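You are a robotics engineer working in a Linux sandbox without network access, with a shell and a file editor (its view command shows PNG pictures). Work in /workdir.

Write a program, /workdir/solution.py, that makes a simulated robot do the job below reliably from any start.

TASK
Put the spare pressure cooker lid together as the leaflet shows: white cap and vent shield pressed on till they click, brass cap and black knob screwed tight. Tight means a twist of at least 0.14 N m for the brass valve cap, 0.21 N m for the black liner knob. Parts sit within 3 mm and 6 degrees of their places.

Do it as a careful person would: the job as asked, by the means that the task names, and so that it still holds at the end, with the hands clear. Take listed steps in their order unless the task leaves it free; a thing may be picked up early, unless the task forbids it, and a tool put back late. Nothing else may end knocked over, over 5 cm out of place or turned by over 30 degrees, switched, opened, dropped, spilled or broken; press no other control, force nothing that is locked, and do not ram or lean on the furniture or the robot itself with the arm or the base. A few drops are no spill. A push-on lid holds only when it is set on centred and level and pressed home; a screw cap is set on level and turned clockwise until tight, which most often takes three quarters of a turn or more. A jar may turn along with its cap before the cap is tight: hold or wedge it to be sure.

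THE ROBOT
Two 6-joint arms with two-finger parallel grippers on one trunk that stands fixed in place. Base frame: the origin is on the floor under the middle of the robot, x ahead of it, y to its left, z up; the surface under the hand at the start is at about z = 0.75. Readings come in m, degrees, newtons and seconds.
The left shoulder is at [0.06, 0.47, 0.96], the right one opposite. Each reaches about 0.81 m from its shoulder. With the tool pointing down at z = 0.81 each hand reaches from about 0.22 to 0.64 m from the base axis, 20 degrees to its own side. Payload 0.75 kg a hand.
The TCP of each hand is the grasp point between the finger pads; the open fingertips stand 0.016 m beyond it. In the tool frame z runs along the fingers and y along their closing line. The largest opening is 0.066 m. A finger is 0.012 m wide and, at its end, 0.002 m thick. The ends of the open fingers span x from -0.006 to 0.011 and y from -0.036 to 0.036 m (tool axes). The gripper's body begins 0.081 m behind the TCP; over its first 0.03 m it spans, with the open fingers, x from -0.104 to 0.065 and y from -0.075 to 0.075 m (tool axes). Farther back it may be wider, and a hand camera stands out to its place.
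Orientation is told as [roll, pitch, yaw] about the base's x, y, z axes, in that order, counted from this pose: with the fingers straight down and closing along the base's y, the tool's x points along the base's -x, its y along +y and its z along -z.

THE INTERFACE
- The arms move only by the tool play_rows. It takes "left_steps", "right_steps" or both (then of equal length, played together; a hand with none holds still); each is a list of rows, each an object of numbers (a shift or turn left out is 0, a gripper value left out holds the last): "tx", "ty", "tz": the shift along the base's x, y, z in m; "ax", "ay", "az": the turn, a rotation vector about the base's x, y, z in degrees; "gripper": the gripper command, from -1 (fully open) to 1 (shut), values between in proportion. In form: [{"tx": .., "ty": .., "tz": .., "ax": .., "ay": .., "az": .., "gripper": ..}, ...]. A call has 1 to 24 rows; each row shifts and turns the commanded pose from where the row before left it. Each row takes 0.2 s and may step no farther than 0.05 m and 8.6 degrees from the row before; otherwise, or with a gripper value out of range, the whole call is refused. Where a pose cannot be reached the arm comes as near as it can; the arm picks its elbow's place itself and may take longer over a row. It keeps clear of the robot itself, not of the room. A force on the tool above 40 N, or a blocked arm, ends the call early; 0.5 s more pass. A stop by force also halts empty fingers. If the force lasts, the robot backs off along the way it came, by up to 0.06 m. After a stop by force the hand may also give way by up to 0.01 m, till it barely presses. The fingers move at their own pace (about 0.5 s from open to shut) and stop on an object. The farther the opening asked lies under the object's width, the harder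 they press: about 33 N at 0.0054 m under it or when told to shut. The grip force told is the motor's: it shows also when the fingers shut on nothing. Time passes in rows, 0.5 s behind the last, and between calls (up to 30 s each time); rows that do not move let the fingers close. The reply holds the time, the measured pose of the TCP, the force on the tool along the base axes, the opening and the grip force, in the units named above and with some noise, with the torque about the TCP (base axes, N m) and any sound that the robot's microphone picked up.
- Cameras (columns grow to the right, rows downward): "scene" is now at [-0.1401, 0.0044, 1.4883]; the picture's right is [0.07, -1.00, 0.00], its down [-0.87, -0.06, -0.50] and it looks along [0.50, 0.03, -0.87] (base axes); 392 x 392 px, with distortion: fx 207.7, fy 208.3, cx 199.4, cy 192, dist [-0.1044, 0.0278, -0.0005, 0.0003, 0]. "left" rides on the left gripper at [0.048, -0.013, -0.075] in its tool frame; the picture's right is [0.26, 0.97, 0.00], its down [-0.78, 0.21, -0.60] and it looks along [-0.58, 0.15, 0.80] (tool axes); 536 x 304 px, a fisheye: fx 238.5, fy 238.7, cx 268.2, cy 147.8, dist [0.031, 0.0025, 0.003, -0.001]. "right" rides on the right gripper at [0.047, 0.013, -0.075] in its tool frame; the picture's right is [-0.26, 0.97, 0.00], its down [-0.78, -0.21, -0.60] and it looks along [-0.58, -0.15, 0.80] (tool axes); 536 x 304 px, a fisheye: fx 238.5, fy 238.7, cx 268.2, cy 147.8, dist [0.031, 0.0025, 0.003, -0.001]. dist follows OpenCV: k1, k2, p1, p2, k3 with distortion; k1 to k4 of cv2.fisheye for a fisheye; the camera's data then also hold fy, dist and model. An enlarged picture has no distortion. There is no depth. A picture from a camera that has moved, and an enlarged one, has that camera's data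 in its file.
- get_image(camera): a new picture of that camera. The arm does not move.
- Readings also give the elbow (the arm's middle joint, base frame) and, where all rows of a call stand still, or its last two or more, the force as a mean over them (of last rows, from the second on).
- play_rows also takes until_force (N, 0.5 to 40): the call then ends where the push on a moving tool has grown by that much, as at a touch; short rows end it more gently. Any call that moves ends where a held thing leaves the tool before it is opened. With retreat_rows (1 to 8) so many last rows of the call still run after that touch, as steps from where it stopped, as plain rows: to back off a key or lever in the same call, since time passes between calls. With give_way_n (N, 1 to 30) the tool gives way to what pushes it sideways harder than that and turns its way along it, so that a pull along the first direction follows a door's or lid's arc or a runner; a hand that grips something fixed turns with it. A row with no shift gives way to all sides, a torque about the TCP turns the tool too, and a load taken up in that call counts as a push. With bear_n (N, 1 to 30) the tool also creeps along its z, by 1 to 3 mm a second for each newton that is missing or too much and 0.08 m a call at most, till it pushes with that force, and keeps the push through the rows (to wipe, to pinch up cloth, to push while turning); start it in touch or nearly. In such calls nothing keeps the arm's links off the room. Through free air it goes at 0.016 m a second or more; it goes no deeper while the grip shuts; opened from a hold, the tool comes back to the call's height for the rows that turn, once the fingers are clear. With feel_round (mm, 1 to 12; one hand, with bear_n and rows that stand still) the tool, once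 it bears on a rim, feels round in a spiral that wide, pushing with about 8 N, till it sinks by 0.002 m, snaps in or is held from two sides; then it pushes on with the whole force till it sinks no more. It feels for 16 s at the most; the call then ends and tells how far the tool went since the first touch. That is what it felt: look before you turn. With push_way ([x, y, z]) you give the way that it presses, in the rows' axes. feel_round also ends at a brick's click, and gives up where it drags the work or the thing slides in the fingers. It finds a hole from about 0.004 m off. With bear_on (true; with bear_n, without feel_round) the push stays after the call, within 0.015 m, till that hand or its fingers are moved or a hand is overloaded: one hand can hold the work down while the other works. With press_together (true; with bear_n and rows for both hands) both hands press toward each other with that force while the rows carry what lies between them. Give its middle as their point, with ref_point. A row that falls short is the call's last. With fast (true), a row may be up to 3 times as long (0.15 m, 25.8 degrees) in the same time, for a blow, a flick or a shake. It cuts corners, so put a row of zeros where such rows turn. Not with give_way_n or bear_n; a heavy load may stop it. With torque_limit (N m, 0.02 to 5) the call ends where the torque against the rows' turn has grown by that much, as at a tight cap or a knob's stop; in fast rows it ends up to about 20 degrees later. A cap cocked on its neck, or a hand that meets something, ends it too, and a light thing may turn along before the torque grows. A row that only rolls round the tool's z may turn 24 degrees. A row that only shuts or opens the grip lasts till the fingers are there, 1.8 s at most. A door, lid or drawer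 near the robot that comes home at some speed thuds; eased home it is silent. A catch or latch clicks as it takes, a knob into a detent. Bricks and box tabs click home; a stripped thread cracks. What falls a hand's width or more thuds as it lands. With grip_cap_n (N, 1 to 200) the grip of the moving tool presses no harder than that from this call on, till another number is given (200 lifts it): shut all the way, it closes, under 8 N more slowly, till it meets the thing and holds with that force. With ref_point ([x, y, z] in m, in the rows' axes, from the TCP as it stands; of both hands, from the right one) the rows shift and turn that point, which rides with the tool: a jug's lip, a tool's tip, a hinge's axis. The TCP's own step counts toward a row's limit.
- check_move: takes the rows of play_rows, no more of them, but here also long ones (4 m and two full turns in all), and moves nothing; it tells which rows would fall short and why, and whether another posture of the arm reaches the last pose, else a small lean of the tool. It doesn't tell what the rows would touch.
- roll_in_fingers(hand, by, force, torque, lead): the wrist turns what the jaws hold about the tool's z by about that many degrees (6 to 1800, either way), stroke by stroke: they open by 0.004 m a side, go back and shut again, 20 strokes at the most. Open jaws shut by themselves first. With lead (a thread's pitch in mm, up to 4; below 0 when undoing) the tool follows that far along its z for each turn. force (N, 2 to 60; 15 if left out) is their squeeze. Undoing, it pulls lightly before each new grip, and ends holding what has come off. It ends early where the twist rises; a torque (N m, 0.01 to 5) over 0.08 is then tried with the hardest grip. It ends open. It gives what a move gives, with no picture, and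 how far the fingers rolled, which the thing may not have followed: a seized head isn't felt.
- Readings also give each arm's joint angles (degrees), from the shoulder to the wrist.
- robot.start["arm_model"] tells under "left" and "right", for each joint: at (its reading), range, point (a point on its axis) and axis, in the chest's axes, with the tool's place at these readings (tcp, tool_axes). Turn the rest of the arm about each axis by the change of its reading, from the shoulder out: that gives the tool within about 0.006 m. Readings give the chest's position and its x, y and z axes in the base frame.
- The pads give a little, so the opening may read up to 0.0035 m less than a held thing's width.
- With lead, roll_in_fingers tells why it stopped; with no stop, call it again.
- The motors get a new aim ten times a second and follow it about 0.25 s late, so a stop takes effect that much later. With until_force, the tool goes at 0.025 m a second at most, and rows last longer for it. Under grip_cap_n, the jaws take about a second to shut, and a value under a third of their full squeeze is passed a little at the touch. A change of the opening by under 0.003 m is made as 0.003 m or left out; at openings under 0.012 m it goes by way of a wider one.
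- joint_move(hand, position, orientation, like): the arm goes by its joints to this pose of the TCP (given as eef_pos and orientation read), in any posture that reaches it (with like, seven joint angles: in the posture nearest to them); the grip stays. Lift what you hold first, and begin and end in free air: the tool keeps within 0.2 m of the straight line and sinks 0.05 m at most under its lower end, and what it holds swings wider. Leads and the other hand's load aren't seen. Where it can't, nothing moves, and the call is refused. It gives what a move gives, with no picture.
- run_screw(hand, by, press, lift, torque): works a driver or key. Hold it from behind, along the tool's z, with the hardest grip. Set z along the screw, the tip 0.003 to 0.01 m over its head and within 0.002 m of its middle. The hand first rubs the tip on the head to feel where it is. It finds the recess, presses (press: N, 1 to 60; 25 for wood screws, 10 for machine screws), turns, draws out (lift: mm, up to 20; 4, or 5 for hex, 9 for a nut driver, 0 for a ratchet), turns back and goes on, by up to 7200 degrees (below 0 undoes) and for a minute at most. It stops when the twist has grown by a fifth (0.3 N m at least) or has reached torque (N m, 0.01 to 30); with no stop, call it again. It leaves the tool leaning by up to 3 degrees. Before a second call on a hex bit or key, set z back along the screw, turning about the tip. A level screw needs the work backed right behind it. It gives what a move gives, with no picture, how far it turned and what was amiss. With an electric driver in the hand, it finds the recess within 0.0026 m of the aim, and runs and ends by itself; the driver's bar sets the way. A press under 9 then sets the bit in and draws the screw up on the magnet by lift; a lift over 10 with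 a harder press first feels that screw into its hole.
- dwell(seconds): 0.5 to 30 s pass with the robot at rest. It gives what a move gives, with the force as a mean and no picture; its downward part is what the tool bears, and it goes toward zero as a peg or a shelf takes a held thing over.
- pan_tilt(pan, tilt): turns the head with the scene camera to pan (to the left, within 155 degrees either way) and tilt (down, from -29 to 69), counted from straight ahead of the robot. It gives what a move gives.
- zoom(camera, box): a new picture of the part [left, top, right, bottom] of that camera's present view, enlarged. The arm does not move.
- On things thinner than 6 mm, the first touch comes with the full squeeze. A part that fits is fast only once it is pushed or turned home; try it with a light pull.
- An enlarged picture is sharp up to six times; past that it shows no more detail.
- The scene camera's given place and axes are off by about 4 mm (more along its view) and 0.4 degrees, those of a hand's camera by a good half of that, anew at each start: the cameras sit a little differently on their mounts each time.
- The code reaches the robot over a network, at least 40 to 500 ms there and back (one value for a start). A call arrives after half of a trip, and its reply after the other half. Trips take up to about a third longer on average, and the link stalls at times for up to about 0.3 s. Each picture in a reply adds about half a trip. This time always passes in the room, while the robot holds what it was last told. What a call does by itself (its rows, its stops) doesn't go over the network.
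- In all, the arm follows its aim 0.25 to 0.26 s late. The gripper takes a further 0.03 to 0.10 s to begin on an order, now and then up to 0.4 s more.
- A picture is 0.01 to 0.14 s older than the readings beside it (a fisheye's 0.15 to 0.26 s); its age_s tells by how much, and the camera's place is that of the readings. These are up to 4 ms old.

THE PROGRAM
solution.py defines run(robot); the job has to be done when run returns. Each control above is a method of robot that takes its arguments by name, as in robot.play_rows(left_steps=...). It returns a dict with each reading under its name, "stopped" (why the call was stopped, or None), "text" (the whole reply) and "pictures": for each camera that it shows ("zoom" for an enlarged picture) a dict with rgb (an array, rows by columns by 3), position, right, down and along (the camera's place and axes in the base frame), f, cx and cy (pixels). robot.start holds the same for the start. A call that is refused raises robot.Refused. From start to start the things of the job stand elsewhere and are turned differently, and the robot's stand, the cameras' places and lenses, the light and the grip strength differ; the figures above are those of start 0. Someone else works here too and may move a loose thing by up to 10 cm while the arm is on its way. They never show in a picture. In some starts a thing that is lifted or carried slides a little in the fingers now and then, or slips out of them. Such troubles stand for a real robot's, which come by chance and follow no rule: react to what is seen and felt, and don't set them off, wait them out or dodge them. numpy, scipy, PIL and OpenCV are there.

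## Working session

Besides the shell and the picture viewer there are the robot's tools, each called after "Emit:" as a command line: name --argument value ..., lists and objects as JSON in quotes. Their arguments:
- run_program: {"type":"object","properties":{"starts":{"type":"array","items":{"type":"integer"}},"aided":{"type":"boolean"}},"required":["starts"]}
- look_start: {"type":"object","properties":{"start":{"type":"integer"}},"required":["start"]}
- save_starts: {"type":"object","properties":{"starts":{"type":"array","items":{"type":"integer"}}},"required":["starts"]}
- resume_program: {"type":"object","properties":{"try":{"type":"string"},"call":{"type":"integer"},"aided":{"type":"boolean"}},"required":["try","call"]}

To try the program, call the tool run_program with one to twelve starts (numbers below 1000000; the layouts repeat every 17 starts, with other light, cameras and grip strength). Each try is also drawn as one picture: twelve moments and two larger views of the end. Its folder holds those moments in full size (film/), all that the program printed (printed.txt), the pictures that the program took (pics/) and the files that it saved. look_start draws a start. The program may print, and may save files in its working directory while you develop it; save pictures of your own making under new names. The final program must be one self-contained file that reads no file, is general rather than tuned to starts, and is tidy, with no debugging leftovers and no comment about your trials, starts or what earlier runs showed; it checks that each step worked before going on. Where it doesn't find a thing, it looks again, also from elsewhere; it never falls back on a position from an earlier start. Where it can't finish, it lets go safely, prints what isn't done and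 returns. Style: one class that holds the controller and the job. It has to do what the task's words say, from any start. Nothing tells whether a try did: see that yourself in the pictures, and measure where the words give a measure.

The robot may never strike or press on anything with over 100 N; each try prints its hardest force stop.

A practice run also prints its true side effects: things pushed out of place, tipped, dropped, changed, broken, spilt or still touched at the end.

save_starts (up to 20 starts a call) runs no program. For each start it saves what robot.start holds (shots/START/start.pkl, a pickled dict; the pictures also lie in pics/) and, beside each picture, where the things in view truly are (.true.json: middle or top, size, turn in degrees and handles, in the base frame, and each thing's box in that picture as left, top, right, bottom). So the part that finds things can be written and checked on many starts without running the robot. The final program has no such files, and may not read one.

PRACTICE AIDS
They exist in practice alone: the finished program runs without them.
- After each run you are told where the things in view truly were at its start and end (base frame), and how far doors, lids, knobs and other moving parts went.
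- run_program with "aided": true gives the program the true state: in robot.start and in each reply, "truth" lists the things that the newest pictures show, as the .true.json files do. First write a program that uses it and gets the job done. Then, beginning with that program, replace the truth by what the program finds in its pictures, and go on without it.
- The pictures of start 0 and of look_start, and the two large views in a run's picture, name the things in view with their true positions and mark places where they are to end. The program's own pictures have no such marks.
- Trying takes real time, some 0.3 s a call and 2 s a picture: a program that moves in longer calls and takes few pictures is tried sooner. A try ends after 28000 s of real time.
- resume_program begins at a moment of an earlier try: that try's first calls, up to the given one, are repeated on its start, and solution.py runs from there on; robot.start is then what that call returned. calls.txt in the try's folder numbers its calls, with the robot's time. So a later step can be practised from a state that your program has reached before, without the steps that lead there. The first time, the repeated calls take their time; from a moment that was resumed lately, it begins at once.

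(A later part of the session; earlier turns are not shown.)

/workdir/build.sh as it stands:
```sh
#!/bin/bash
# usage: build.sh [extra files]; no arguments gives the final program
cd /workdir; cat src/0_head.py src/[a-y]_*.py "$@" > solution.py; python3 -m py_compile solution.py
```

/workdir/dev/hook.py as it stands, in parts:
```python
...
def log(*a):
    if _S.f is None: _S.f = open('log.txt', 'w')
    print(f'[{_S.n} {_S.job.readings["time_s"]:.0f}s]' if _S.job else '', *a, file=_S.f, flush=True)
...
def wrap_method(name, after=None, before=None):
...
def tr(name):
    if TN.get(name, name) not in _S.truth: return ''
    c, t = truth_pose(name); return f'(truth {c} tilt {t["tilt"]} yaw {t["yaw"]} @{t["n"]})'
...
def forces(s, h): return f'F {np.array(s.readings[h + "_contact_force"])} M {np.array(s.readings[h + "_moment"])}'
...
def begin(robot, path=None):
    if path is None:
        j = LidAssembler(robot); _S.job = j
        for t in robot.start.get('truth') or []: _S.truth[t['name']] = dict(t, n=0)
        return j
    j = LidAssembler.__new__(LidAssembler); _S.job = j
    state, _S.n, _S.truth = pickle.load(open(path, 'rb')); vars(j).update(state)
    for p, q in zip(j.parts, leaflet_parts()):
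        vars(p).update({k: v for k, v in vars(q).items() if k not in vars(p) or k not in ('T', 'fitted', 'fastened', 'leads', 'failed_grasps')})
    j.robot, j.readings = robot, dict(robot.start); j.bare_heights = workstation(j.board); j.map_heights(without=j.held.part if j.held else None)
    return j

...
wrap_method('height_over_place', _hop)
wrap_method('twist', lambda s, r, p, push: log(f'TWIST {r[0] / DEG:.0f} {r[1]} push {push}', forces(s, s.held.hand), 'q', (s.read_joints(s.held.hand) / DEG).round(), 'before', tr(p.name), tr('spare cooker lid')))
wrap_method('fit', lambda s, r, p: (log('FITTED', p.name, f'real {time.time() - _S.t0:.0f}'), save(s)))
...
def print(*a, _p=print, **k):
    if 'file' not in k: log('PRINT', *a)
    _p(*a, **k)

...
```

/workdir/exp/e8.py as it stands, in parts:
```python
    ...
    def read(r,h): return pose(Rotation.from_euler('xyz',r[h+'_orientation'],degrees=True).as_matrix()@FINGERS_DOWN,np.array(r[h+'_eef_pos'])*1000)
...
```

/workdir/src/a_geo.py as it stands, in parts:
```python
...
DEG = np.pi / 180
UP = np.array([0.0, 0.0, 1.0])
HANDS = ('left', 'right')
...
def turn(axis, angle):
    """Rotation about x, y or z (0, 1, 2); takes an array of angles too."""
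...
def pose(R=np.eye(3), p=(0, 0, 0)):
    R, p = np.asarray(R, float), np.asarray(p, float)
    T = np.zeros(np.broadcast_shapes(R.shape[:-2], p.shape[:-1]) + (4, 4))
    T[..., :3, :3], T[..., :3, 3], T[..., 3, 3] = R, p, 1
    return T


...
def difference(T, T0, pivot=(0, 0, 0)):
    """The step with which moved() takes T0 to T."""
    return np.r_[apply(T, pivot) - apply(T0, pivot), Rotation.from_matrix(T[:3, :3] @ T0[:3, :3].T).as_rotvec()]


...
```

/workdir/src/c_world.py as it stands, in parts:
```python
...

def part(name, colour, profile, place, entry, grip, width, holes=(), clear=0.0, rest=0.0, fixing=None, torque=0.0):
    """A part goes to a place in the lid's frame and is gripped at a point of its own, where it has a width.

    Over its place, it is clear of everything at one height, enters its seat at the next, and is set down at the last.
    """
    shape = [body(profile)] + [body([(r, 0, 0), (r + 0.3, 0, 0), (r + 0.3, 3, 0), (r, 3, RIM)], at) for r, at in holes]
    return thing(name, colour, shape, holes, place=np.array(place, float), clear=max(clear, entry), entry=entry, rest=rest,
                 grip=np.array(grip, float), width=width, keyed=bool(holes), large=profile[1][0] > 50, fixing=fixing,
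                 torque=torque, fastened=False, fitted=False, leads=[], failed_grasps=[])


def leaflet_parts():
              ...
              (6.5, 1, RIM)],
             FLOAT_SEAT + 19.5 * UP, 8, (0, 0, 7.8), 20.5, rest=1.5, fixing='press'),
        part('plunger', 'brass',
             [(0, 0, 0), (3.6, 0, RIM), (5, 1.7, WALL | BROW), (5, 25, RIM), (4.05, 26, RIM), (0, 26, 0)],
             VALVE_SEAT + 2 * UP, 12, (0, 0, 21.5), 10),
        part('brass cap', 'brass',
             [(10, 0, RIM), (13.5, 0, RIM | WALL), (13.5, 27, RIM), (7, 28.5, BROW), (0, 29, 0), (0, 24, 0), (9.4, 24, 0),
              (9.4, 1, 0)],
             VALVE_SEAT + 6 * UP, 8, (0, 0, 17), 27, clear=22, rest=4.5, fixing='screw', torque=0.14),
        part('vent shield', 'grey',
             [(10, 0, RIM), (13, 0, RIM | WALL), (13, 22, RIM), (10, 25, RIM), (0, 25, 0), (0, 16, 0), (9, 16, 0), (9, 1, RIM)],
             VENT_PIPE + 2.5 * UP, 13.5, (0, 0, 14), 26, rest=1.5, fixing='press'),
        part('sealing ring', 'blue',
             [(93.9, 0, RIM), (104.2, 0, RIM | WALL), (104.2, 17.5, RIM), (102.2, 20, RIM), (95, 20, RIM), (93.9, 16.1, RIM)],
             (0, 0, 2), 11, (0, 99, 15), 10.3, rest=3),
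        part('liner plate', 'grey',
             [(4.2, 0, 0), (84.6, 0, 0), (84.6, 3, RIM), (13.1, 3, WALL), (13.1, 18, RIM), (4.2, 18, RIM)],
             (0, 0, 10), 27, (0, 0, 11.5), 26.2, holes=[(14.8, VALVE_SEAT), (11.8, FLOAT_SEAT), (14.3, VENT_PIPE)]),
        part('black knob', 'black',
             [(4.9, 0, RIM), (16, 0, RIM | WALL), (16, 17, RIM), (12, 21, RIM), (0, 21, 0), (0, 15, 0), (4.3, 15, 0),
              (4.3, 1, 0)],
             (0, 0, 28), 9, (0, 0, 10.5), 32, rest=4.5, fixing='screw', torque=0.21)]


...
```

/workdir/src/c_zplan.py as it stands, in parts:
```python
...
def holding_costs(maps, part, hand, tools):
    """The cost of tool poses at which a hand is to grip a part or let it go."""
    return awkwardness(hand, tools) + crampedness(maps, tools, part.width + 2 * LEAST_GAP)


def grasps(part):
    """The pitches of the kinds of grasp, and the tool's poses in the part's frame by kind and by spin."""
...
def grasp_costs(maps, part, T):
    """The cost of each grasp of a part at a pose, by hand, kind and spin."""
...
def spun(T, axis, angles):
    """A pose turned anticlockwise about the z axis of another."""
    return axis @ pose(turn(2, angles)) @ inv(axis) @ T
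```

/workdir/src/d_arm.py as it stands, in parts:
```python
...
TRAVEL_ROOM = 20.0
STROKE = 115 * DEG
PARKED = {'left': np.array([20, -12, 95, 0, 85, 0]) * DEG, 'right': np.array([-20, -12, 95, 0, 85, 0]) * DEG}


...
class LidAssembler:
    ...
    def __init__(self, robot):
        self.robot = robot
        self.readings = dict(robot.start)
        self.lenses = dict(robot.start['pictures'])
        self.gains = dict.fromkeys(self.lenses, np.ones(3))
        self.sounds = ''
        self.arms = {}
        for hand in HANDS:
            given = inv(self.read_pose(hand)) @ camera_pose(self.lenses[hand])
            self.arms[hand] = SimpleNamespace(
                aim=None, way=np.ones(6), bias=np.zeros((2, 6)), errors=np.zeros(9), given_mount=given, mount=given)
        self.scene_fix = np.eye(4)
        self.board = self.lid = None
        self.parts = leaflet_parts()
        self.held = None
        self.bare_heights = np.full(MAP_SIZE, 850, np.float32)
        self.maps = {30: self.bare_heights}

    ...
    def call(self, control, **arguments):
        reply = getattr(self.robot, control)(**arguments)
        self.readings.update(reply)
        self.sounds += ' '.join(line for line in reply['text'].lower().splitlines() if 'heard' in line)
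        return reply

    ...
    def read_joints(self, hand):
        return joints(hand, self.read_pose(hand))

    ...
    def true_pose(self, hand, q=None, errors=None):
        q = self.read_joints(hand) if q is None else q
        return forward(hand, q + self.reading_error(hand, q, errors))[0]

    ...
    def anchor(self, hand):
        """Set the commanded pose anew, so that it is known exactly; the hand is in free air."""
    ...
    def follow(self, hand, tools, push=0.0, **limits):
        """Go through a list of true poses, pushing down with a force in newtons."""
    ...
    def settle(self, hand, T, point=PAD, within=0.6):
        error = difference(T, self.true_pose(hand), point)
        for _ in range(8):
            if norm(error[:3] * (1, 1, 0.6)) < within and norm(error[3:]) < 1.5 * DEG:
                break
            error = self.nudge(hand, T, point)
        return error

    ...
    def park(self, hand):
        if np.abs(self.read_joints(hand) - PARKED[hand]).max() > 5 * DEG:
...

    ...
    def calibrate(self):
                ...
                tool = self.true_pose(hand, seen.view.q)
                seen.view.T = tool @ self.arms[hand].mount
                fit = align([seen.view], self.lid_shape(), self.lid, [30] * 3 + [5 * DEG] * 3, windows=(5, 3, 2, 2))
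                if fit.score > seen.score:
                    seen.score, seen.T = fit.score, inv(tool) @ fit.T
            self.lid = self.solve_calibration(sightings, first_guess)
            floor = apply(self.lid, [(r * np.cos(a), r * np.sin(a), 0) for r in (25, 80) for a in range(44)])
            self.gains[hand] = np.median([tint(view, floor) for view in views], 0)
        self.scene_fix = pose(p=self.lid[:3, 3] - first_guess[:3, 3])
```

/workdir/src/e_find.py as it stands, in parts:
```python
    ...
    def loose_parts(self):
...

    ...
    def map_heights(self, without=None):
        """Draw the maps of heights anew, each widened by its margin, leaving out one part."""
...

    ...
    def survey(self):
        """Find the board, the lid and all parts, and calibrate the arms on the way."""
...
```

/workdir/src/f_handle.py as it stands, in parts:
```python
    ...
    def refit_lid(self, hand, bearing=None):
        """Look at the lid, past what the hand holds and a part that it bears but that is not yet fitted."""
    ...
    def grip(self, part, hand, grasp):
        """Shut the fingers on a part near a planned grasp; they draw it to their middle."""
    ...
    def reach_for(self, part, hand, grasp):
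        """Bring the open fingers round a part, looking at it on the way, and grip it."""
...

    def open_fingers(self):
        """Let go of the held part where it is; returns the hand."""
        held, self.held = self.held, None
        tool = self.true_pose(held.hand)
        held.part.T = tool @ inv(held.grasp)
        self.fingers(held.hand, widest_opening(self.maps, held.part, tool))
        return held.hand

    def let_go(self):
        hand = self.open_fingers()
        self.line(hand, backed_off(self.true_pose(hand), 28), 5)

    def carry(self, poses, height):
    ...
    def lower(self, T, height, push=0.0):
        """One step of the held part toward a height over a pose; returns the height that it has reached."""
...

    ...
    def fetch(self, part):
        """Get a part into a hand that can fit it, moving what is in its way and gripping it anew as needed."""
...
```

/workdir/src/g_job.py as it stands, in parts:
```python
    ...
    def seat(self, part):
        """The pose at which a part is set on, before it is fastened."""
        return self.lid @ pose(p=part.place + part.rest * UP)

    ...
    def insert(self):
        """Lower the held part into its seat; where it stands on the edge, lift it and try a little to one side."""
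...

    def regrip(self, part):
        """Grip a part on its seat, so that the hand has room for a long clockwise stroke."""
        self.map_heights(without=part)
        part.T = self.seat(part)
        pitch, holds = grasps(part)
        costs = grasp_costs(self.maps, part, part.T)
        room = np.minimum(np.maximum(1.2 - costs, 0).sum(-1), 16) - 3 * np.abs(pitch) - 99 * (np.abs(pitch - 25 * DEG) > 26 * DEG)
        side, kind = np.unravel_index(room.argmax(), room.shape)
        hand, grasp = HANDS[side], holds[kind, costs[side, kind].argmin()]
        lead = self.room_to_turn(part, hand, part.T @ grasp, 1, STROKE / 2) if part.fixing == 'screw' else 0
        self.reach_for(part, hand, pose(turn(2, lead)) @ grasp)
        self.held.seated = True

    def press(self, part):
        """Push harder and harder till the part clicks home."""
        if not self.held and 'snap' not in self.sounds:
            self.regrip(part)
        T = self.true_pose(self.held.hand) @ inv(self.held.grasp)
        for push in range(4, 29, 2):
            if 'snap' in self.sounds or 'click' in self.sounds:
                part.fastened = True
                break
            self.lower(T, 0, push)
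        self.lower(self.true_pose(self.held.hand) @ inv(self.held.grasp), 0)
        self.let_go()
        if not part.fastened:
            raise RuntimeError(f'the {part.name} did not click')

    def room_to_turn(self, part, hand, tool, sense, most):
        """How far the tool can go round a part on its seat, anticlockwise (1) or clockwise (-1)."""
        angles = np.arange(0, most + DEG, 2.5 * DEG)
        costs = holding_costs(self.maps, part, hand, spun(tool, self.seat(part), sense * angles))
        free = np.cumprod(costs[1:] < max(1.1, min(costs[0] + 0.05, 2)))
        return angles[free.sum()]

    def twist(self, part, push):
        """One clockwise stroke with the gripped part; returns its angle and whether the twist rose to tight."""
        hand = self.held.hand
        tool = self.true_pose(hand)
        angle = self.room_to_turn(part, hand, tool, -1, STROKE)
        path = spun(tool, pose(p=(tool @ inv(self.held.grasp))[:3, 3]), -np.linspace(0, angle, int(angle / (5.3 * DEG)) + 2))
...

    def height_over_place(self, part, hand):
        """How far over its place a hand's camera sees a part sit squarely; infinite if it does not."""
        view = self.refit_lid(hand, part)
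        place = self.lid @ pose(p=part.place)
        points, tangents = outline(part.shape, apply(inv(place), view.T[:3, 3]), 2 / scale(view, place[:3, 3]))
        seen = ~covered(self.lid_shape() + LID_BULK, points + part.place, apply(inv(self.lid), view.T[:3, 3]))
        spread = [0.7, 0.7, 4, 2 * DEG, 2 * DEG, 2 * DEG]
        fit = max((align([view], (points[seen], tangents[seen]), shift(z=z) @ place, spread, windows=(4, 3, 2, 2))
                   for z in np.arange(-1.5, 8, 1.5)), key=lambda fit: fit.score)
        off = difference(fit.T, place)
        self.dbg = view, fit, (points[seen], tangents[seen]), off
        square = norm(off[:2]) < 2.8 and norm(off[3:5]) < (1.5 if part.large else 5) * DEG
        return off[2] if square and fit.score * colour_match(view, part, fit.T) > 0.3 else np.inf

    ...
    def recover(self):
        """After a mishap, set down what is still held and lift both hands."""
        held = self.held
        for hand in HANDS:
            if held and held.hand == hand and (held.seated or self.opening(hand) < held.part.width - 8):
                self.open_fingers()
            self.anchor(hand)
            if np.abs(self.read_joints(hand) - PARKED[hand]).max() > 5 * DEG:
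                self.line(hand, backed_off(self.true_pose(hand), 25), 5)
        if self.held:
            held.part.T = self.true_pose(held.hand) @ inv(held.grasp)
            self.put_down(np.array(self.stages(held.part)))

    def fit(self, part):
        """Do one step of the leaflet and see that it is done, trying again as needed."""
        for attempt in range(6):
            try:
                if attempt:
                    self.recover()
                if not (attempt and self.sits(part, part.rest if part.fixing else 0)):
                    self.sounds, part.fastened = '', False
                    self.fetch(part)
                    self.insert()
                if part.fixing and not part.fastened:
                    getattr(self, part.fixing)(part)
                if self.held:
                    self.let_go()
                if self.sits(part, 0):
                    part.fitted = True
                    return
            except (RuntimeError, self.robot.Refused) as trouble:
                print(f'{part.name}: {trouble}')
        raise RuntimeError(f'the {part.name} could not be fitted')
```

```bash
cd /workdir/runs/028_start51; grep -v "settle\|fingers" log.txt | cut -c1-260 | tail -80
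```

```text
 [ -0.01   0.01   1.   832.13]
 [  0.     0.     0.     1.  ]] [[  1.     0.08   0.   526.37]
 [ -0.08   1.     0.01  35.79]
 [  0.    -0.01   1.   797.12]
 [  0.     0.     0.     1.  ]]
[613 1107s] TWIST 25 False push 5 F [-5.1 -8.   3.6] M [-0.08 -0.22  0.07] q [ 52.  58.  42. -20.  51.  38.] before (truth [523.  37. 842.] tilt 0 yaw 44.0 @613) (truth [523.  37. 798.] tilt 0 yaw -94.0 @613)
[614 1109s]  lower to 0.0 push 0 -> -0.1 [ 0.1  0.4 -0.1 -0.2 -0.1  0.2] F [-3.7 -3.3  4.8] M [0.02 0.08 0.03]
[623 1130s]  loose 0.67 [-0.02  0.3   0.56  0.22 -0.02  0.  ]
[625 1132s]  loose 0.67 [-0.14  0.06 -0.   -0.04  0.01  0.  ]
[631 1146s] TWIST 107 False push 5 F [-13.    7.3   5.7] M [-0.15 -0.11  0.1 ] q [-36.  57.  41. -25.  69.  65.] before (truth [522.  39. 841.] tilt 0 yaw -63.0 @631) (truth [522.  39. 797.] tilt 0 yaw -93.0 @631)
[632 1148s]  lower to 0.0 push 0 -> -0.1 [ 0.1 -0.  -0.1 -0.1  0.   0. ] F [-2.6  2.2  4.3] M [-0.02  0.17 -0.11]
[636 1155s]  lidfit 0.51 [-0.78  2.49  0.11  0.05 -0.02  2.06]
[639 1164s] TWIST 107 False push 5 F [-11.3   6.7   6.2] M [-0.07  0.17  0.13] q [-36.  56.  43. -25.  69.  65.] before (truth [521.  40. 841.] tilt 0 yaw -171.0 @639) (truth [521.  40. 797.] tilt 0 yaw -92.0 @639)
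[640 1166s]  lower to 0.0 push 0 -> -0.0 [ 0.1 -0.1 -0.   0.1  0.1 -0.1] F [-15.4   9.6   0.2] M [-0.32 -0.17  0.11]
[644 1173s]  lidfit 0.53 [-0.62  1.59 -0.08  0.24 -0.12  0.74]
[648 1183s] TWIST 107 False push 5 F [-12.1   5.9   4.8] M [-0.17 -0.1   0.15] q [-36.  56.  43. -25.  69.  66.] before (truth [521.  42. 841.] tilt 0 yaw 80.0 @648) (truth [521.  42. 797.] tilt 0 yaw -91.0 @648)
[649 1184s]  lower to 0.0 push 0 -> -0.0 [ 0.  -0.1 -0.   0.1  0.2 -0.1] F [-11.9   8.2   2.5] M [-0.19  0.05  0.08]
[653 1191s]  lidfit 0.54 [-0.34  2.32 -0.21 -0.08 -0.05  1.57]
[657 1202s] TWIST 110 False push 5 F [-12.1   7.4   4.8] M [-0.18 -0.06  0.1 ] q [-35.  57.  42. -25.  71.  69.] before (truth [519.  44. 840.] tilt 0 yaw -29.0 @657) (truth [519.  44. 797.] tilt 0 yaw -90.0 @657)
[658 1203s]  lower to 0.0 push 0 -> -0.0 [-0.   0.1 -0.   0.1  0.1 -0.1] F [-12.1   8.2   1.1] M [-0.21  0.03  0.08]
[662 1210s]  lidfit 0.54 [-2.28  2.44 -0.24 -0.06  0.09  0.69]
[666 1221s] TWIST 112 False push 5 F [-13.2   7.5   5.2] M [-0.15 -0.09  0.12] q [-35.  58.  41. -25.  72.  71.] before (truth [518.  46. 840.] tilt 0 yaw -143.0 @666) (truth [518.  46. 797.] tilt 0 yaw -90.0 @666)
[667 1222s]  lower to 0.0 push 0 -> -0.0 [ 0.1  0.  -0.   0.1 -0.  -0.2] F [-14.8  10.9   1.5] M [-0.3  -0.12  0.02]
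[671 1229s]  lidfit 0.52 [-0.58  1.09  0.58 -0.03 -0.05  0.57]
[675 1240s] TWIST 112 False push 5 F [-13.    6.8   5. ] M [-0.34 -0.1   0.16] q [-35.  58.  41. -26.  72.  71.] before (truth [518.  47. 840.] tilt 0 yaw 103.0 @675) (truth [518.  47. 797.] tilt 0 yaw -89.0 @675)
[676 1241s]  lower to 0.0 push 0 -> -0.0 [ 0.  -0.  -0.   0.2 -0.1 -0.4] F [-9.   6.8  2.9] M [-0.14  0.11 -0.03]
[680 1249s]  lidfit 0.53 [-0.81  0.99 -0.34 -0.07  0.06  0.61]
[683 1257s] TWIST 112 False push 5 F [-11.8   7.2   5.3] M [-0.19 -0.05  0.15] q [-35.  57.  43. -26.  71.  72.] before (truth [517.  48. 839.] tilt 0 yaw -11.0 @683) (truth [517.  48. 797.] tilt 0 yaw -89.0 @683)
[684 1259s]  lower to 0.0 push 0 -> -0.1 [ 0.1 -0.1 -0.1 -0.  -0.1 -0.2] F [ 5.5 -3.1  6.7] M [ 0.27  0.21 -0.14]
[688 1266s]  lidfit 0.53 [-0.72  0.9   0.22  0.05 -0.02  0.33]
[692 1276s] TWIST 112 False push 5 F [-13.1   7.2   5.9] M [-0.16 -0.1   0.12] q [-35.  57.  43. -26.  71.  71.] before (truth [516.  48. 839.] tilt 0 yaw -122.0 @692) (truth [516.  48. 797.] tilt 0 yaw -89.0 @692)
[693 1278s]  lower to 0.0 push 0 -> 0.1 [ 0.   0.   0.1  0.3  0.  -0.2] F [-16.5  11.1   0.8] M [-0.28 -0.17  0.09]
[697 1285s]  lidfit 0.52 [-0.05  0.39  0.37 -0.1  -0.09  0.31]
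[701 1296s] TWIST 115 False push 5 F [-16.1   9.8   8.2] M [-0.05 -0.2   0.13] q [-35.  58.  40. -26.  74.  74.] before (truth [515.  51. 838.] tilt 0 yaw 122.0 @701) (truth [515.  51. 797.] tilt 0 yaw -88.0 @701)
[702 1298s]  lower to 0.0 push 0 -> 0.1 [-0.1  0.1  0.1  0.2 -0.  -0.2] F [-12.5   7.7   2.6] M [-0.19 -0.01  0.  ]
[706 1305s]  lidfit 0.52 [-1.81  2.92 -0.17 -0.02  0.11  1.2 ]
[709 1314s] TWIST 115 False push 5 F [-13.    7.1   5.4] M [-0.29 -0.16  0.13] q [-35.  57.  42. -26.  73.  75.] before (truth [514.  51. 838.] tilt 0 yaw 3.0 @709) (truth [514.  51. 797.] tilt 0 yaw -87.0 @709)
[710 1316s]  lower to 0.0 push 0 -> 0.0 [ 0.1 -0.1  0.  -0.  -0.  -0.1] F [-12.6   9.3   3.9] M [-0.2  -0.15  0.08]
[714 1323s]  lidfit 0.54 [-1.07  0.78  0.02  0.02 -0.02  0.35]
[717 1328s] TWIST 0 False push 5 F [ 12.4 -12.1   2.5] M [ 0.43 -0.17  0.08] q [-51.  52.  53.  29.  63. -74.] before (truth [514.  52. 838.] tilt 0 yaw 2.0 @717) (truth [514.  52. 797.] tilt 0 yaw -87.0 @717)
[718 1329s]  lower to 0.0 push 0 -> -0.1 [-0.3 -0.2 -0.1 -0.  -0.  -0.2] F [ 12.9 -15.6  -0.3] M [0.09 0.26 0.12]
[722 1333s]  lidfit 0.49 [-0.59  0.24  0.07 -0.02 -0.01 -0.34]
[725 1337s] TWIST 0 False push 5 F [0.8 0.4 5.7] M [ 0.35 -0.22  0.03] q [-51.  52.  53.  29.  63. -75.] before (truth [513.  52. 838.] tilt 0 yaw 1.0 @725) (truth [513.  52. 797.] tilt 0 yaw -88.0 @725)
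[726 1338s]  lower to 0.0 push 0 -> -0.0 [-0.2 -0.3 -0.  -0.2  0.3  0.3] F [-8.6 11.4  0. ] M [-0.42 -0.04 -0.1 ]
[730 1342s]  lidfit 0.50 [-0.35 -0.09 -0.1  -0.    0.02 -0.06]
[733 1351s] TWIST 115 False push 5 F [-12.7   5.5   5.3] M [-0.18 -0.13  0.11] q [-34.  56.  44. -27.  72.  76.] before (truth [512.  53. 838.] tilt 0 yaw -117.0 @733) (truth [512.  53. 797.] tilt 0 yaw -87.0 @733)
[734 1352s]  lower to 0.0 push 0 -> -0.1 [ 0.1 -0.  -0.1 -0.  -0.1 -0.4] F [ 0.9 -0.1  3.9] M [ 0.01  0.15 -0.05]
[738 1360s]  lidfit 0.54 [-1.48  1.54 -0.1  -0.11 -0.05  0.39]
[741 1364s] TWIST 0 False push 5 F [ 12.6 -11.9   3.9] M [ 0.46 -0.1   0.08] q [-51.  52.  54.  29.  63. -75.] before (truth [511.  53. 838.] tilt 0 yaw -118.0 @741) (truth [511.  53. 797.] tilt 0 yaw -87.0 @741)
[742 1366s]  lower to 0.0 push 0 -> -0.1 [-0.1 -0.1 -0.1  0.  -0.1 -0.3] F [ 11.8 -14.7   0. ] M [0.13 0.31 0.11]
[746 1370s]  lidfit 0.51 [-0.41 -0.37  0.21 -0.03 -0.07 -0.2 ]
[749 1379s] TWIST 115 False push 5 F [-14.4   7.6   6. ] M [-0.33 -0.15  0.15] q [-34.  56.  45. -27.  72.  76.] before (truth [509.  55. 837.] tilt 0 yaw 125.0 @749) (truth [509.  55. 797.] tilt 0 yaw -87.0 @749)
[750 1380s]  lower to 0.0 push 0 -> 0.1 [-0.1  0.   0.1  0.1 -0.  -0.5] F [-12.4   8.3  -1.6] M [-0.19 -0.15  0.09]
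[754 1388s]  lidfit 0.52 [-2.24  2.37 -0.1  -0.04  0.07  0.35]
[757 1396s] TWIST 115 False push 5 F [-12.4   6.4   5.1] M [-0.22 -0.1   0.13] q [-35.  55.  48. -26.  71.  77.] before (truth [506.  57. 837.] tilt 0 yaw 6.0 @757) (truth [506.  57. 797.] tilt 0 yaw -87.0 @757)
[758 1398s]  lower to 0.0 push 0 -> 0.0 [ 0.1 -0.1  0.  -0.  -0.  -0.4] F [0.  0.6 4.9] M [-0.02  0.09 -0.04]
[762 1405s]  lidfit 0.52 [-1.92  2.03  0.33  0.22 -0.43 -0.23]
[765 1411s] TWIST 52 False push 5 F [ 13.4 -13.9   1. ] M [0.1  0.21 0.03] q [-43.  40.  76.   2.  35.  -4.] before (truth [506.  57. 837.] tilt 0 yaw -47.0 @765) (truth [506.  57. 797.] tilt 0 yaw -87.0 @765)
[766 1413s]  lower to 0.0 push 0 -> -0.0 [-0.1  0.2 -0.  -0.1  0.1  0.3] F [ 9.9 -8.8 -0.9] M [-0.12  0.21  0.01]
[770 1418s]  lidfit 0.47 [-0.7   0.5  -0.11  0.03 -0.06  0.06]
[773 1426s] TWIST 50 False push 5 F [ 7.  -5.7 -0.3] M [-0.24 -0.32 -0.02] q [-44.  40.  76.   3.  35.  -8.] before (truth [505.  58. 836.] tilt 0 yaw -97.0 @773) (truth [505.  58. 797.] tilt 0 yaw -88.0 @773)
[774 1427s]  lower to 0.0 push 0 -> 0.0 [-0.1  0.2  0.  -0.1  0.1  0.1] F [10.  -9.1  0.6] M [-0.04  0.19  0.03]
[778 1432s]  lidfit 0.45 [-1.19  0.7   0.02  0.   -0.01 -0.26]
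[782 1444s] TWIST 115 False push 5 F [-12.6   5.2   5. ] M [-0.29 -0.18  0.14] q [-35.  53.  50. -27.  70.  76.] before (truth [503.  60. 836.] tilt 0 yaw 148.0 @782) (truth [503.  60. 797.] tilt 0 yaw -87.0 @782)
[783 1445s]  lower to 0.0 push 0 -> -0.0 [-0.   0.  -0.   0.1  0.1 -0. ] F [0.6 0.4 5.2] M [ 0.06  0.24 -0.13]
[787 1453s]  lidfit 0.48 [-1.3   1.92  0.08 -0.15  0.05  0.6 ]
[790 1461s] TWIST 42 False push 5 F [ 11.5 -12.    1.8] M [0.09 0.32 0.13] q [-45.  40.  76.  12.  36. -24.] before (truth [502.  60. 836.] tilt 0 yaw 106.0 @790) (truth [502.  60. 797.] tilt 0 yaw -87.0 @790)
[791 1462s]  lower to 0.0 push 0 -> 0.0 [-0.2  0.3  0.  -0.  -0.1  0. ] F [ 3.7 -3.7 -1.8] M [-0.31 -0.24 -0.05]
[795 1467s]  lidfit 0.51 [-1.83 -0.12 -0.16  0.3   0.48 -0.95]
[798 1473s] TWIST 40 False push 5 F [  9.9 -11.9   0.8] M [ 0.19 -0.08  0.08] q [-46.  39.  77.  14.  36. -28.] before (truth [502.  61. 836.] tilt 0 yaw 67.0 @798) (truth [502.  61. 797.] tilt 0 yaw -87.0 @798)
[799 1474s]  lower to 0.0 push 0 -> 0.0 [-0.2  0.1  0.   0.1 -0.  -0.2] F [ 3.5 -4.2 -0.8] M [-0.42 -0.31 -0.08]
[803 1480s]  lidfit 0.49 [-0.06  0.31  0.07  0.   -0.02  0.02]
[806 1484s] Traceback (most recent call last):
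  File "solution.py", line 1750, in run
    j.screw(p)
    ~~~~~~~^^^
  File "solution.py", line 1573, in screw
    raise RuntimeError(f'the {part.name} does not get tight')
RuntimeError: the black knob does not get tight
```

```bash
cd /workdir && for d in runs/*; do f=$d/log.txt; [ -f $f ] && echo -n "$d: " && grep -h "fingers 0.0" $f | awk '{print $NF}' | sort -n | tail -1; done 2>/dev/null | grep -v ": $" | tr '\n' ';'; echo; ls runs; head -30 runs/028_start51/log.txt | cut -c1-200; ls -la --time-style=full-iso runs/00[5-9]*/film.png runs/01[0-6]*/film.png | awk '{print $7,$9}'
```

```text
runs/005_start0: runs/006_start0: runs/006_start16: runs/006_start2: runs/006_start7: runs/007_start0: runs/007_start10: runs/007_start16: runs/007_start2: runs/007_start9: runs/008_start0: runs/008_start3: runs/009_start13: runs/013_start2: runs/014_start17: runs/014_start18: runs/014_start19: runs/014_start20: runs/014_start24: runs/014_start25: runs/014_start26: runs/014_start27: runs/014_start28: runs/014_start30: runs/014_start31: runs/014_start33: runs/016_start51: 32.0;runs/016_start61: runs/017_start51: 32.2;runs/018_start51: 32.2;runs/019_start51: 32.0;runs/020_start51: 32.2;runs/021_start51: 32.1;runs/022_start51: 31.8;runs/023_start51: runs/024_start51: 32.2;runs/025_start51: runs/026_start51: 32.5;runs/027_start51: 32.3;runs/028_start51: 32.6;
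002_start0
003_start0
004_start0
005_start0
006_start0
006_start16
006_start2
006_start7
007_start0
007_start10
007_start16
007_start2
007_start9
008_start0
008_start3
009_start13
010_start0
010_start3
010_start5
010_start8
011_start0
012_start0
013_start2
014_start17
014_start18
014_start19
014_start20
014_start24
014_start25
014_start26
014_start27
014_start28
014_start30
014_start31
014_start33
015_start34
015_start35
015_start38
015_start39
015_start40
015_start41
015_start44
015_start45
015_start46
015_start48
015_start49
015_start50
016_start51
016_start61
017_start51
018_start51
019_start51
020_start51
021_start51
022_start51
023_start51
024_start51
025_start51
026_start51
027_start51
028_start51
[577 1049s] inspect black knob True [ 368.2 -380.6  762.5] lean 0.1 (truth [ 366. -382.  760.] tilt 0 yaw -46.0 @577)
[577 1049s] PLAN black knob right last pitch 35 q pick [ 37.  27. 125. -47.  49. 143.] put [47. 53. 51.  0. 40. -1.] [527.4  35.5 832.3] lean 0.9 az -170 yaw 115.6
[578 1050s]  fingers 48.0 -> 48.0 F 0.0
[582 1061s]  loose 0.66 [ 0.25 -2.68  0.5   0.15  0.09  0.  ]
[584 1064s]  loose 0.65 [ 0.26  0.23 -0.06 -0.02 -0.02 -0.  ]
[585 1066s]  settle 1x [ 0.21 -0.67  0.39 -0.27  0.18  0.3 ]
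[586 1068s]  settle 0x [ 0.04  0.36 -0.03 -0.    0.02  0.18]
[587 1069s]  fingers 0.0 -> 30.7 F 32.1
[589 1071s]  held 0.61 [-0.3  -0.   -0.26  0.03  0.05 -0.02]
[593 1080s]  held 0.68 [ 0.15 -0.   -0.02 -0.01  0.06  0.01]
[594 1080s]  lidfit 0.54 [-1.2   0.28 -0.56 -0.57  0.91 -0.03]
[596 1084s]  settle 2x [ 0.13 -0.09  0.6   0.25  0.21 -0.08]
[597 1084s]  held 0.67 [-0.01 -0.01  0.04  0.    0.   -0.  ]
[598 1084s]  lidfit 0.55 [-0.35 -0.1   0.41 -0.01  0.03  0.02]
[606 1097s]  settle 8x [-0.07  0.72  0.67  0.24 -0.21 -0.09]
[607 1098s]  lower to 4.0 push 0 -> 4.1 [ 0.9  0.3  4.1  0.1 -0.1 -0. ] F [2.9 3.4 1.5] M [-0.15  0.1  -0.01]
[608 1100s]  lower to 1.5 push 0 -> 0.1 [ 0.2 -0.2  0.1  0.  -0.1  0.2] F [-8.7 -8.5 -0.2] M [ 0.19 -0.25 -0.04]
[609 1101s]  lower to -1.0 push 0 -> -0.1 [ 0.5 -0.1 -0.1  0.2 -0.1  0.2] F [1.  2.  6.8] M [-0.22  0.21 -0.02]
[610 1103s]  lower to -3.5 push 0 -> -0.2 [ 0.7  0.2 -0.2  0.4 -0.2  0.2] F [0.5 1.1 9.5] M [-0.27  0.19 -0.01]
[611 1104s]  lower to -6.0 push 0 -> -0.1 [ 0.8  0.2 -0.1  0.4 -0.3  0.1] F [-7.7 -7.7  6.8] M [-0.05  0.19 -0.03]
[612 1104s]  held 0.66 [ 0.08  0.01 -0.17  0.02  0.58 -0.01]
[612 1104s] RESTS (truth [524.  37. 842.] tilt 0 yaw 69.0 @612) [[ -0.43  -0.9    0.   526.94]
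 [  0.9   -0.43   0.01  36.03]
 [ -0.01   0.01   1.   832.13]
 [  0.     0.     0.     1.  ]] [[  1.     0.08   0.   526.37]
 [ -0.08   1.     0.01  35.79]
 [  0.    -0.01   1.   797.12]
 [  0.     0.     0.     1.  ]]
[613 1107s] TWIST 25 False push 5 F [-5.1 -8.   3.6] M [-0.08 -0.22  0.07] q [ 52.  58.  42. -20.  51.  38.] before (truth [523.  37. 842.] tilt 0 yaw 44.0 @613) (truth [523.  37. 798.] tilt 0 yaw -94
[614 1109s]  lower to 0.0 push 0 -> -0.1 [ 0.1  0.4 -0.1 -0.2 -0.1  0.2] F [-3.7 -3.3  4.8] M [0.02 0.08 0.03]
00:00:00.000000000 runs/005_start0/film.png
00:00:00.000000000 runs/006_start0/film.png
00:00:00.000000000 runs/006_start16/film.png
00:00:00.000000000 runs/006_start2/film.png
00:00:00.000000000 runs/006_start7/film.png
00:00:00.000000000 runs/007_start0/film.png
00:00:00.000000000 runs/007_start10/film.png
00:00:00.000000000 runs/007_start16/film.png
00:00:00.000000000 runs/007_start2/film.png
00:00:00.000000000 runs/007_start9/film.png
00:00:00.000000000 runs/008_start0/film.png
00:00:00.000000000 runs/008_start3/film.png
00:00:00.000000000 runs/009_start13/film.png
00:00:00.000000000 runs/010_start0/film.png
00:00:00.000000000 runs/010_start3/film.png
00:00:00.000000000 runs/010_start5/film.png
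00:00:00.000000000 runs/010_start8/film.png
00:00:00.000000000 runs/011_start0/film.png
00:00:00.000000000 runs/012_start0/film.png
00:00:00.000000000 runs/013_start2/film.png
00:00:00.000000000 runs/014_start17/film.png
00:00:00.000000000 runs/014_start18/film.png
00:00:00.000000000 runs/014_start19/film.png
00:00:00.000000000 runs/014_start20/film.png
00:00:00.000000000 runs/014_start24/film.png
00:00:00.000000000 runs/014_start25/film.png
00:00:00.000000000 runs/014_start26/film.png
00:00:00.000000000 runs/014_start27/film.png
00:00:00.000000000 runs/014_start28/film.png
00:00:00.000000000 runs/014_start30/film.png
00:00:00.000000000 runs/014_start31/film.png
00:00:00.000000000 runs/014_start33/film.png
00:00:00.000000000 runs/015_start34/film.png
00:00:00.000000000 runs/015_start35/film.png
00:00:00.000000000 runs/015_start38/film.png
00:00:00.000000000 runs/015_start39/film.png
00:00:00.000000000 runs/015_start40/film.png
00:00:00.000000000 runs/015_start41/film.png
00:00:00.000000000 runs/015_start44/film.png
00:00:00.000000000 runs/015_start45/film.png
00:00:00.000000000 runs/015_start46/film.png
00:00:00.000000000 runs/015_start48/film.png
00:00:00.000000000 runs/015_start49/film.png
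00:00:00.000000000 runs/015_start50/film.png
00:00:00.000000000 runs/016_start51/film.png
00:00:00.000000000 runs/016_start61/film.png
```

```bash
cd /workdir && python3 - <<'E'
p='src/c_world.py'; s=open(p).read()
s=s.replace("rest=0.0, fixing=None, torque=0.0):","rest=0.0, fixing=None, pitch=0.0, torque=0.0):")
s=s.replace("""fixing=fixing,
                 torque=torque, fastened=False,""","""fixing=fixing,
                 pitch=pitch, torque=torque, turned=0.0, fastened=False,""")
s=s.replace("rest=4.5, fixing='screw', torque=0.14)","rest=4.5, fixing='screw', pitch=1.5, torque=0.14)")
s=s.replace("(0, 0, 28), 9, (0, 0, 10.5), 32, rest=4.5, fixing='screw', torque=0.21)","(0, 0, 28), 9.6, (0, 0, 10.5), 32, rest=7, fixing='screw', pitch=1.25, torque=0.21)")
open(p,'w').write(s)

p='src/g_job.py'; s=open(p).read()
a=s.index("    def regrip"); b=s.index("    def height_over_place")
s=s[:a]+'''    def regrip(self, part):
        """Grip a part on its seat; one that is screwed, so that the hand has room for a long clockwise stroke."""
        self.map_heights(without=part)
        part.T = self.seat(part)
        pitch, holds = grasps(part)
        costs = grasp_costs(self.maps, part, part.T)
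        room = np.minimum(np.maximum(1.2 - costs, 0).sum(-1), 16) - 3 * np.abs(pitch) - np.minimum(costs.min(-1), 50)
        side, kind = np.unravel_index((room - 99 * (np.abs(pitch - 25 * DEG) > 26 * DEG)).argmax(), room.shape)
        hand, grasp = HANDS[side], holds[kind, costs[side, kind].argmin()]
        lead = self.stroke(part, hand, part.T @ grasp)[0] if part.fixing == 'screw' else 0
        self.reach_for(part, hand, pose(turn(2, lead)) @ grasp)
        self.held.seated = True

    def press(self, part):
        """Push harder and harder till the part clicks home."""
        if not self.held and not self.clicked:
            self.regrip(part)
        for push in range(4, 29, 2):
            if self.clicked:
                part.fastened = True
                return
            self.lower(self.held_pose() if push == 4 else None, 0, push)
        raise RuntimeError(f'the {part.name} did not click')

    def stroke(self, part, hand, tool, lead=150 * DEG):
        """Where a long clockwise stroke round a part starts, at most lead before a tool pose, and where it ends."""
        angles = np.arange(-150 * DEG, lead + DEG, 2.5 * DEG)
        costs = np.r_[holding_costs(self.maps, part, hand, spun(tool, self.seat(part), angles)), np.inf]
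        first = last = int(np.abs(angles).argmin())
        while angles[first] - angles[last] < STROKE and \\
                min(costs[first + 1], costs[last - 1]) < max(1.1, min(costs[last:first + 1].min() + 0.4, 2.5)):
            first, last = (first + 1, last) if costs[first + 1] < costs[last - 1] else (first, last - 1)
        return angles[first], angles[last]

    def twist(self, part, angle, push, torque):
        """One clockwise stroke in a single call, which also draws the lid back; true if the twist rose to a torque."""
        hand, axis = self.held.hand, pose(p=self.held_pose()[:3, 3])
        tool, shares = self.true_pose(hand), np.linspace(0, 1, 23)[1:]
        back = np.clip(0.5 * (self.lid_home - self.lid[:3, 3]), -3, 3) * (1, 1, 0) * angle / STROKE
        path = pose(p=shares[:, None] * back) @ spun(tool, axis, -angle * shares)
        stopped = self.follow(hand, path, push, torque_limit=torque)
        part.turned -= np.arctan2(*(self.true_pose(hand) @ inv(tool))[1::-1, 0])
        return stopped

    def wind_back(self, part, grasp):
        """Open the fingers, go back round the part and grip it anew; returns the length of the next stroke."""
        self.relax()
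        hand = self.open_fingers()
        tool, axis = self.true_pose(hand), pose(p=part.T[:3, 3])
        first, last = self.stroke(part, hand, tool)
        self.follow(hand, spun(tool, axis, np.linspace(0, first, int(abs(first) / (7 * DEG)) + 2)))
        self.anchor(hand)
        self.refit_lid(hand, part)
        self.map_heights(without=part)
        spin = np.arctan2(*(self.true_pose(hand) @ inv(grasp))[1::-1, 0])
        part.T = pose(turn(2, spin), self.seat(part)[:3, 3])
        self.settle(hand, part.T @ grasp, within=1.3)
        self.grip(part, hand, grasp)
        self.held.seated = True
        return first - last

    def screw(self, part):
        """Turn the part clockwise in quick, light strokes till it is snug, and then slowly till it is tight."""
        if self.held:
            self.twist(part, -self.stroke(part, self.held.hand, self.true_pose(self.held.hand), 0)[1], 5, SNUG)
            self.let_go()
        self.regrip(part)
        hand, grasp, push, snug, slips = self.held.hand, self.held.grasp, 5, False, 0
        angle = -self.stroke(part, hand, self.true_pose(hand), 0)[1]
        for _ in range(45):
            lid, tightening = self.lid, snug
            snug = self.twist(part, min(angle, 35 * DEG) if snug else angle, push, part.torque + 0.07 if snug else SNUG)
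            slips += tightening and not snug and self.readings[hand + '_moment'][2] > part.torque + 0.1
            if tightening and snug or slips > 2:
                part.fastened = True
                return
            angle = self.wind_back(part, grasp)
            if difference(self.lid, lid)[5] < -10 * DEG:
                push = min(push + 6, 23)
        raise RuntimeError(f'the {part.name} does not get tight')

'''+s[b:]
s=s.replace('''        """The pose at which a part is set on, before it is fastened."""
        return self.lid @ pose(p=part.place + part.rest * UP)''','''        """The pose at which a part is set on, less what it has been screwed down since."""
        return self.lid @ pose(p=part.place + max(part.rest - part.pitch * part.turned / (2 * np.pi), 0) * UP)''')
s=s.replace("""        for push in range(4, 29, 2):
            if self.clicked:
                part.fastened = True
                return
            self.lower(self.held_pose() if push == 4 else None, 0, push)
        raise RuntimeError(f'the {part.name} did not click')
""","""        T = self.held and self.held_pose()
        for push in range(4, 29, 2):
            if not self.clicked:
                self.lower(T, 0, push)
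        if not self.clicked:
            self.held.seated = False
            raise RuntimeError(f'the {part.name} did not click')
        part.fastened = True
""")
s=s.replace("self.sounds, part.fastened = '', False","part.fastened, part.turned = False, 0.0")
s=s.replace("""                    self.fetch(part)
                    self.insert()""","""                    self.fetch(part)
                    self.clicked = False
                    self.insert()""")
s=s.replace("held.part.T = self.true_pose(held.hand) @ inv(held.grasp)\n            self.put_down","held.part.T = self.held_pose()\n            self.put_down")
s+='''
    def leave(self):
        """Let go of everything safely and draw both hands back."""
        try:
            self.recover()
        except (RuntimeError, self.robot.Refused) as trouble:
            print(trouble)
        for hand in HANDS:
            try:
                if self.held and self.held.hand == hand:
                    self.let_go()
                self.park(hand)
            except (RuntimeError, self.robot.Refused) as trouble:
                print(trouble)

    def assemble(self):
        """The whole job."""
        try:
            self.survey()
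            for part in self.parts:
                self.fit(part)
        except (RuntimeError, self.robot.Refused) as trouble:
            print(trouble)
        self.leave()
        missing = [part.name for part in self.loose_parts()]
        print('Not fitted: ' + ', '.join(missing) if missing else 'The lid is put together.')
'''
open(p,'w').write(s)

p='src/f_handle.py'; s=open(p).read()
s=s.replace('''    def open_fingers(self):''','''    def held_pose(self):
        return self.true_pose(self.held.hand) @ inv(self.held.grasp)

    def relax(self):
        """Stop pushing with the held part."""
        self.lower(self.held_pose(), 0)

    def open_fingers(self):''')
s=s.replace('''    def let_go(self):
        hand = self.open_fingers()''','''    def let_go(self):
        if self.held.seated and self.held.part.fixing:
            self.relax()
        hand = self.open_fingers()''')
open(p,'w').write(s)

p='src/d_arm.py'; s=open(p).read()
s=s.replace("        self.sounds = ''\n","        self.clicked = False\n")
s=s.replace("""        self.sounds += ' '.join(line for line in reply['text'].lower().splitlines() if 'heard' in line)
""","""        heard = ' '.join(line for line in reply['text'].lower().splitlines() if 'heard' in line)
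        self.clicked |= 'snap' in heard or 'click' in heard
""")
s=s.replace("STROKE = 115 * DEG\n","STROKE = 115 * DEG\nSNUG = 0.12   # N m\n")
s=s.replace("self.board = self.lid = None","self.board = self.lid = self.lid_home = None")
s=s.replace("        self.scene_fix = pose(p=self.lid[:3, 3] - first_guess[:3, 3])","        self.scene_fix, self.lid_home = pose(p=self.lid[:3, 3] - first_guess[:3, 3]), self.lid[:3, 3]")
open(p,'w').write(s)

p='dev/hook.py'; s=open(p).read()
s=s.replace("""wrap_method('twist', lambda s, r, p, push: log(f'TWIST {r[0] / DEG:.0f} {r[1]} push {push}', forces(s, s.held.hand), 'q', (s.read_joints(s.held.hand) / DEG).round(), 'before', tr(p.name), tr('spare cooker lid')))""",
"""wrap_method('twist', lambda s, r, p, a, push, tq: log(f'TWIST {a / DEG:.0f} {r} push {push} limit {tq:.2f} total {p.turned / DEG:.0f}', forces(s, s.held.hand), 'q', (s.read_joints(s.held.hand) / DEG).round(), tr(p.name), tr('spare cooker lid')))""")
s=s.replace("('T', 'fitted', 'fastened', 'leads', 'failed_grasps')","('T', 'fitted', 'fastened', 'leads', 'failed_grasps', 'turned')")
s=s.replace("    j.robot, j.readings = robot","    vars(j).setdefault('clicked', False); vars(j).setdefault('lid_home', j.lid[:3, 3])\n    j.robot, j.readings = robot")
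open(p,'w').write(s)
E
grep -n "robot.Refused\|Refused" src/*.py | head; cat > exp/e18.py <<'E'
def run(robot):
    j=begin(robot,'/workdir/runs/027_start51/state570.pkl')
    try:
        j.fit(j.parts[7]); j.leave()
    except Exception: log(traceback.format_exc())
E
./build.sh dev/hook.py exp/e18.py
```

```text
src/g_job.py:179:            except (RuntimeError, self.robot.Refused) as trouble:
src/g_job.py:187:        except (RuntimeError, self.robot.Refused) as trouble:
src/g_job.py:194:            except (RuntimeError, self.robot.Refused) as trouble:
src/g_job.py:203:        except (RuntimeError, self.robot.Refused) as trouble:
```

Emit:
resume_program --try "027_start51" --call 570 --aided true

```text
start 51: the program ran to its end; ended at 1665 s after 312 calls; force stops 0; side effects: none; picture: runs/029_start51/film.png
truly, at the start (base frame, m): red float middle [0.37, 0.121, 0.762], turned -53.0 degrees; safety valve plunger middle [0.347, -0.219, 0.763], turned -154.0 degrees; blue sealing ring middle [0.603, 0.408, 0.772], turned 79.0 degrees; aluminum liner plate middle [0.648, -0.308, 0.771], turned -8.0 degrees; white float cap middle [0.395, 0.038, 0.769], turned 148.0 degrees; brass valve cap middle [0.456, -0.164, 0.776], turned 66.0 degrees; vent shield middle [0.347, -0.237, 0.762], turned 35.0 degrees; black liner knob middle [0.366, -0.382, 0.76], turned -46.0 degrees; spare cooker lid middle [0.538, 0.03, 0.797], turned -90.0 degrees; green prep board middle [0.563, 0.03, 0.762], turned -90.0 degrees
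truly, at the end (base frame, m): red float middle [0.537, 0.001, 0.811], turned -78.0 degrees; blue sealing ring middle [0.506, 0.047, 0.808], turned 12.0 degrees; aluminum liner plate middle [0.506, 0.047, 0.815], turned -88.0 degrees; white float cap middle [0.537, 0.001, 0.823], turned 168.0 degrees; brass valve cap middle [0.454, 0.045, 0.817], turned 20.0 degrees; vent shield middle [0.538, 0.09, 0.811], turned -65.0 degrees; black liner knob middle [0.506, 0.046, 0.834], turned 50.0 degrees; tray divider middle [0.373, 0.791, 0.788], turned -90.0 degrees; tray divider middle [0.338, 0.791, 0.788], turned -90.0 degrees
```

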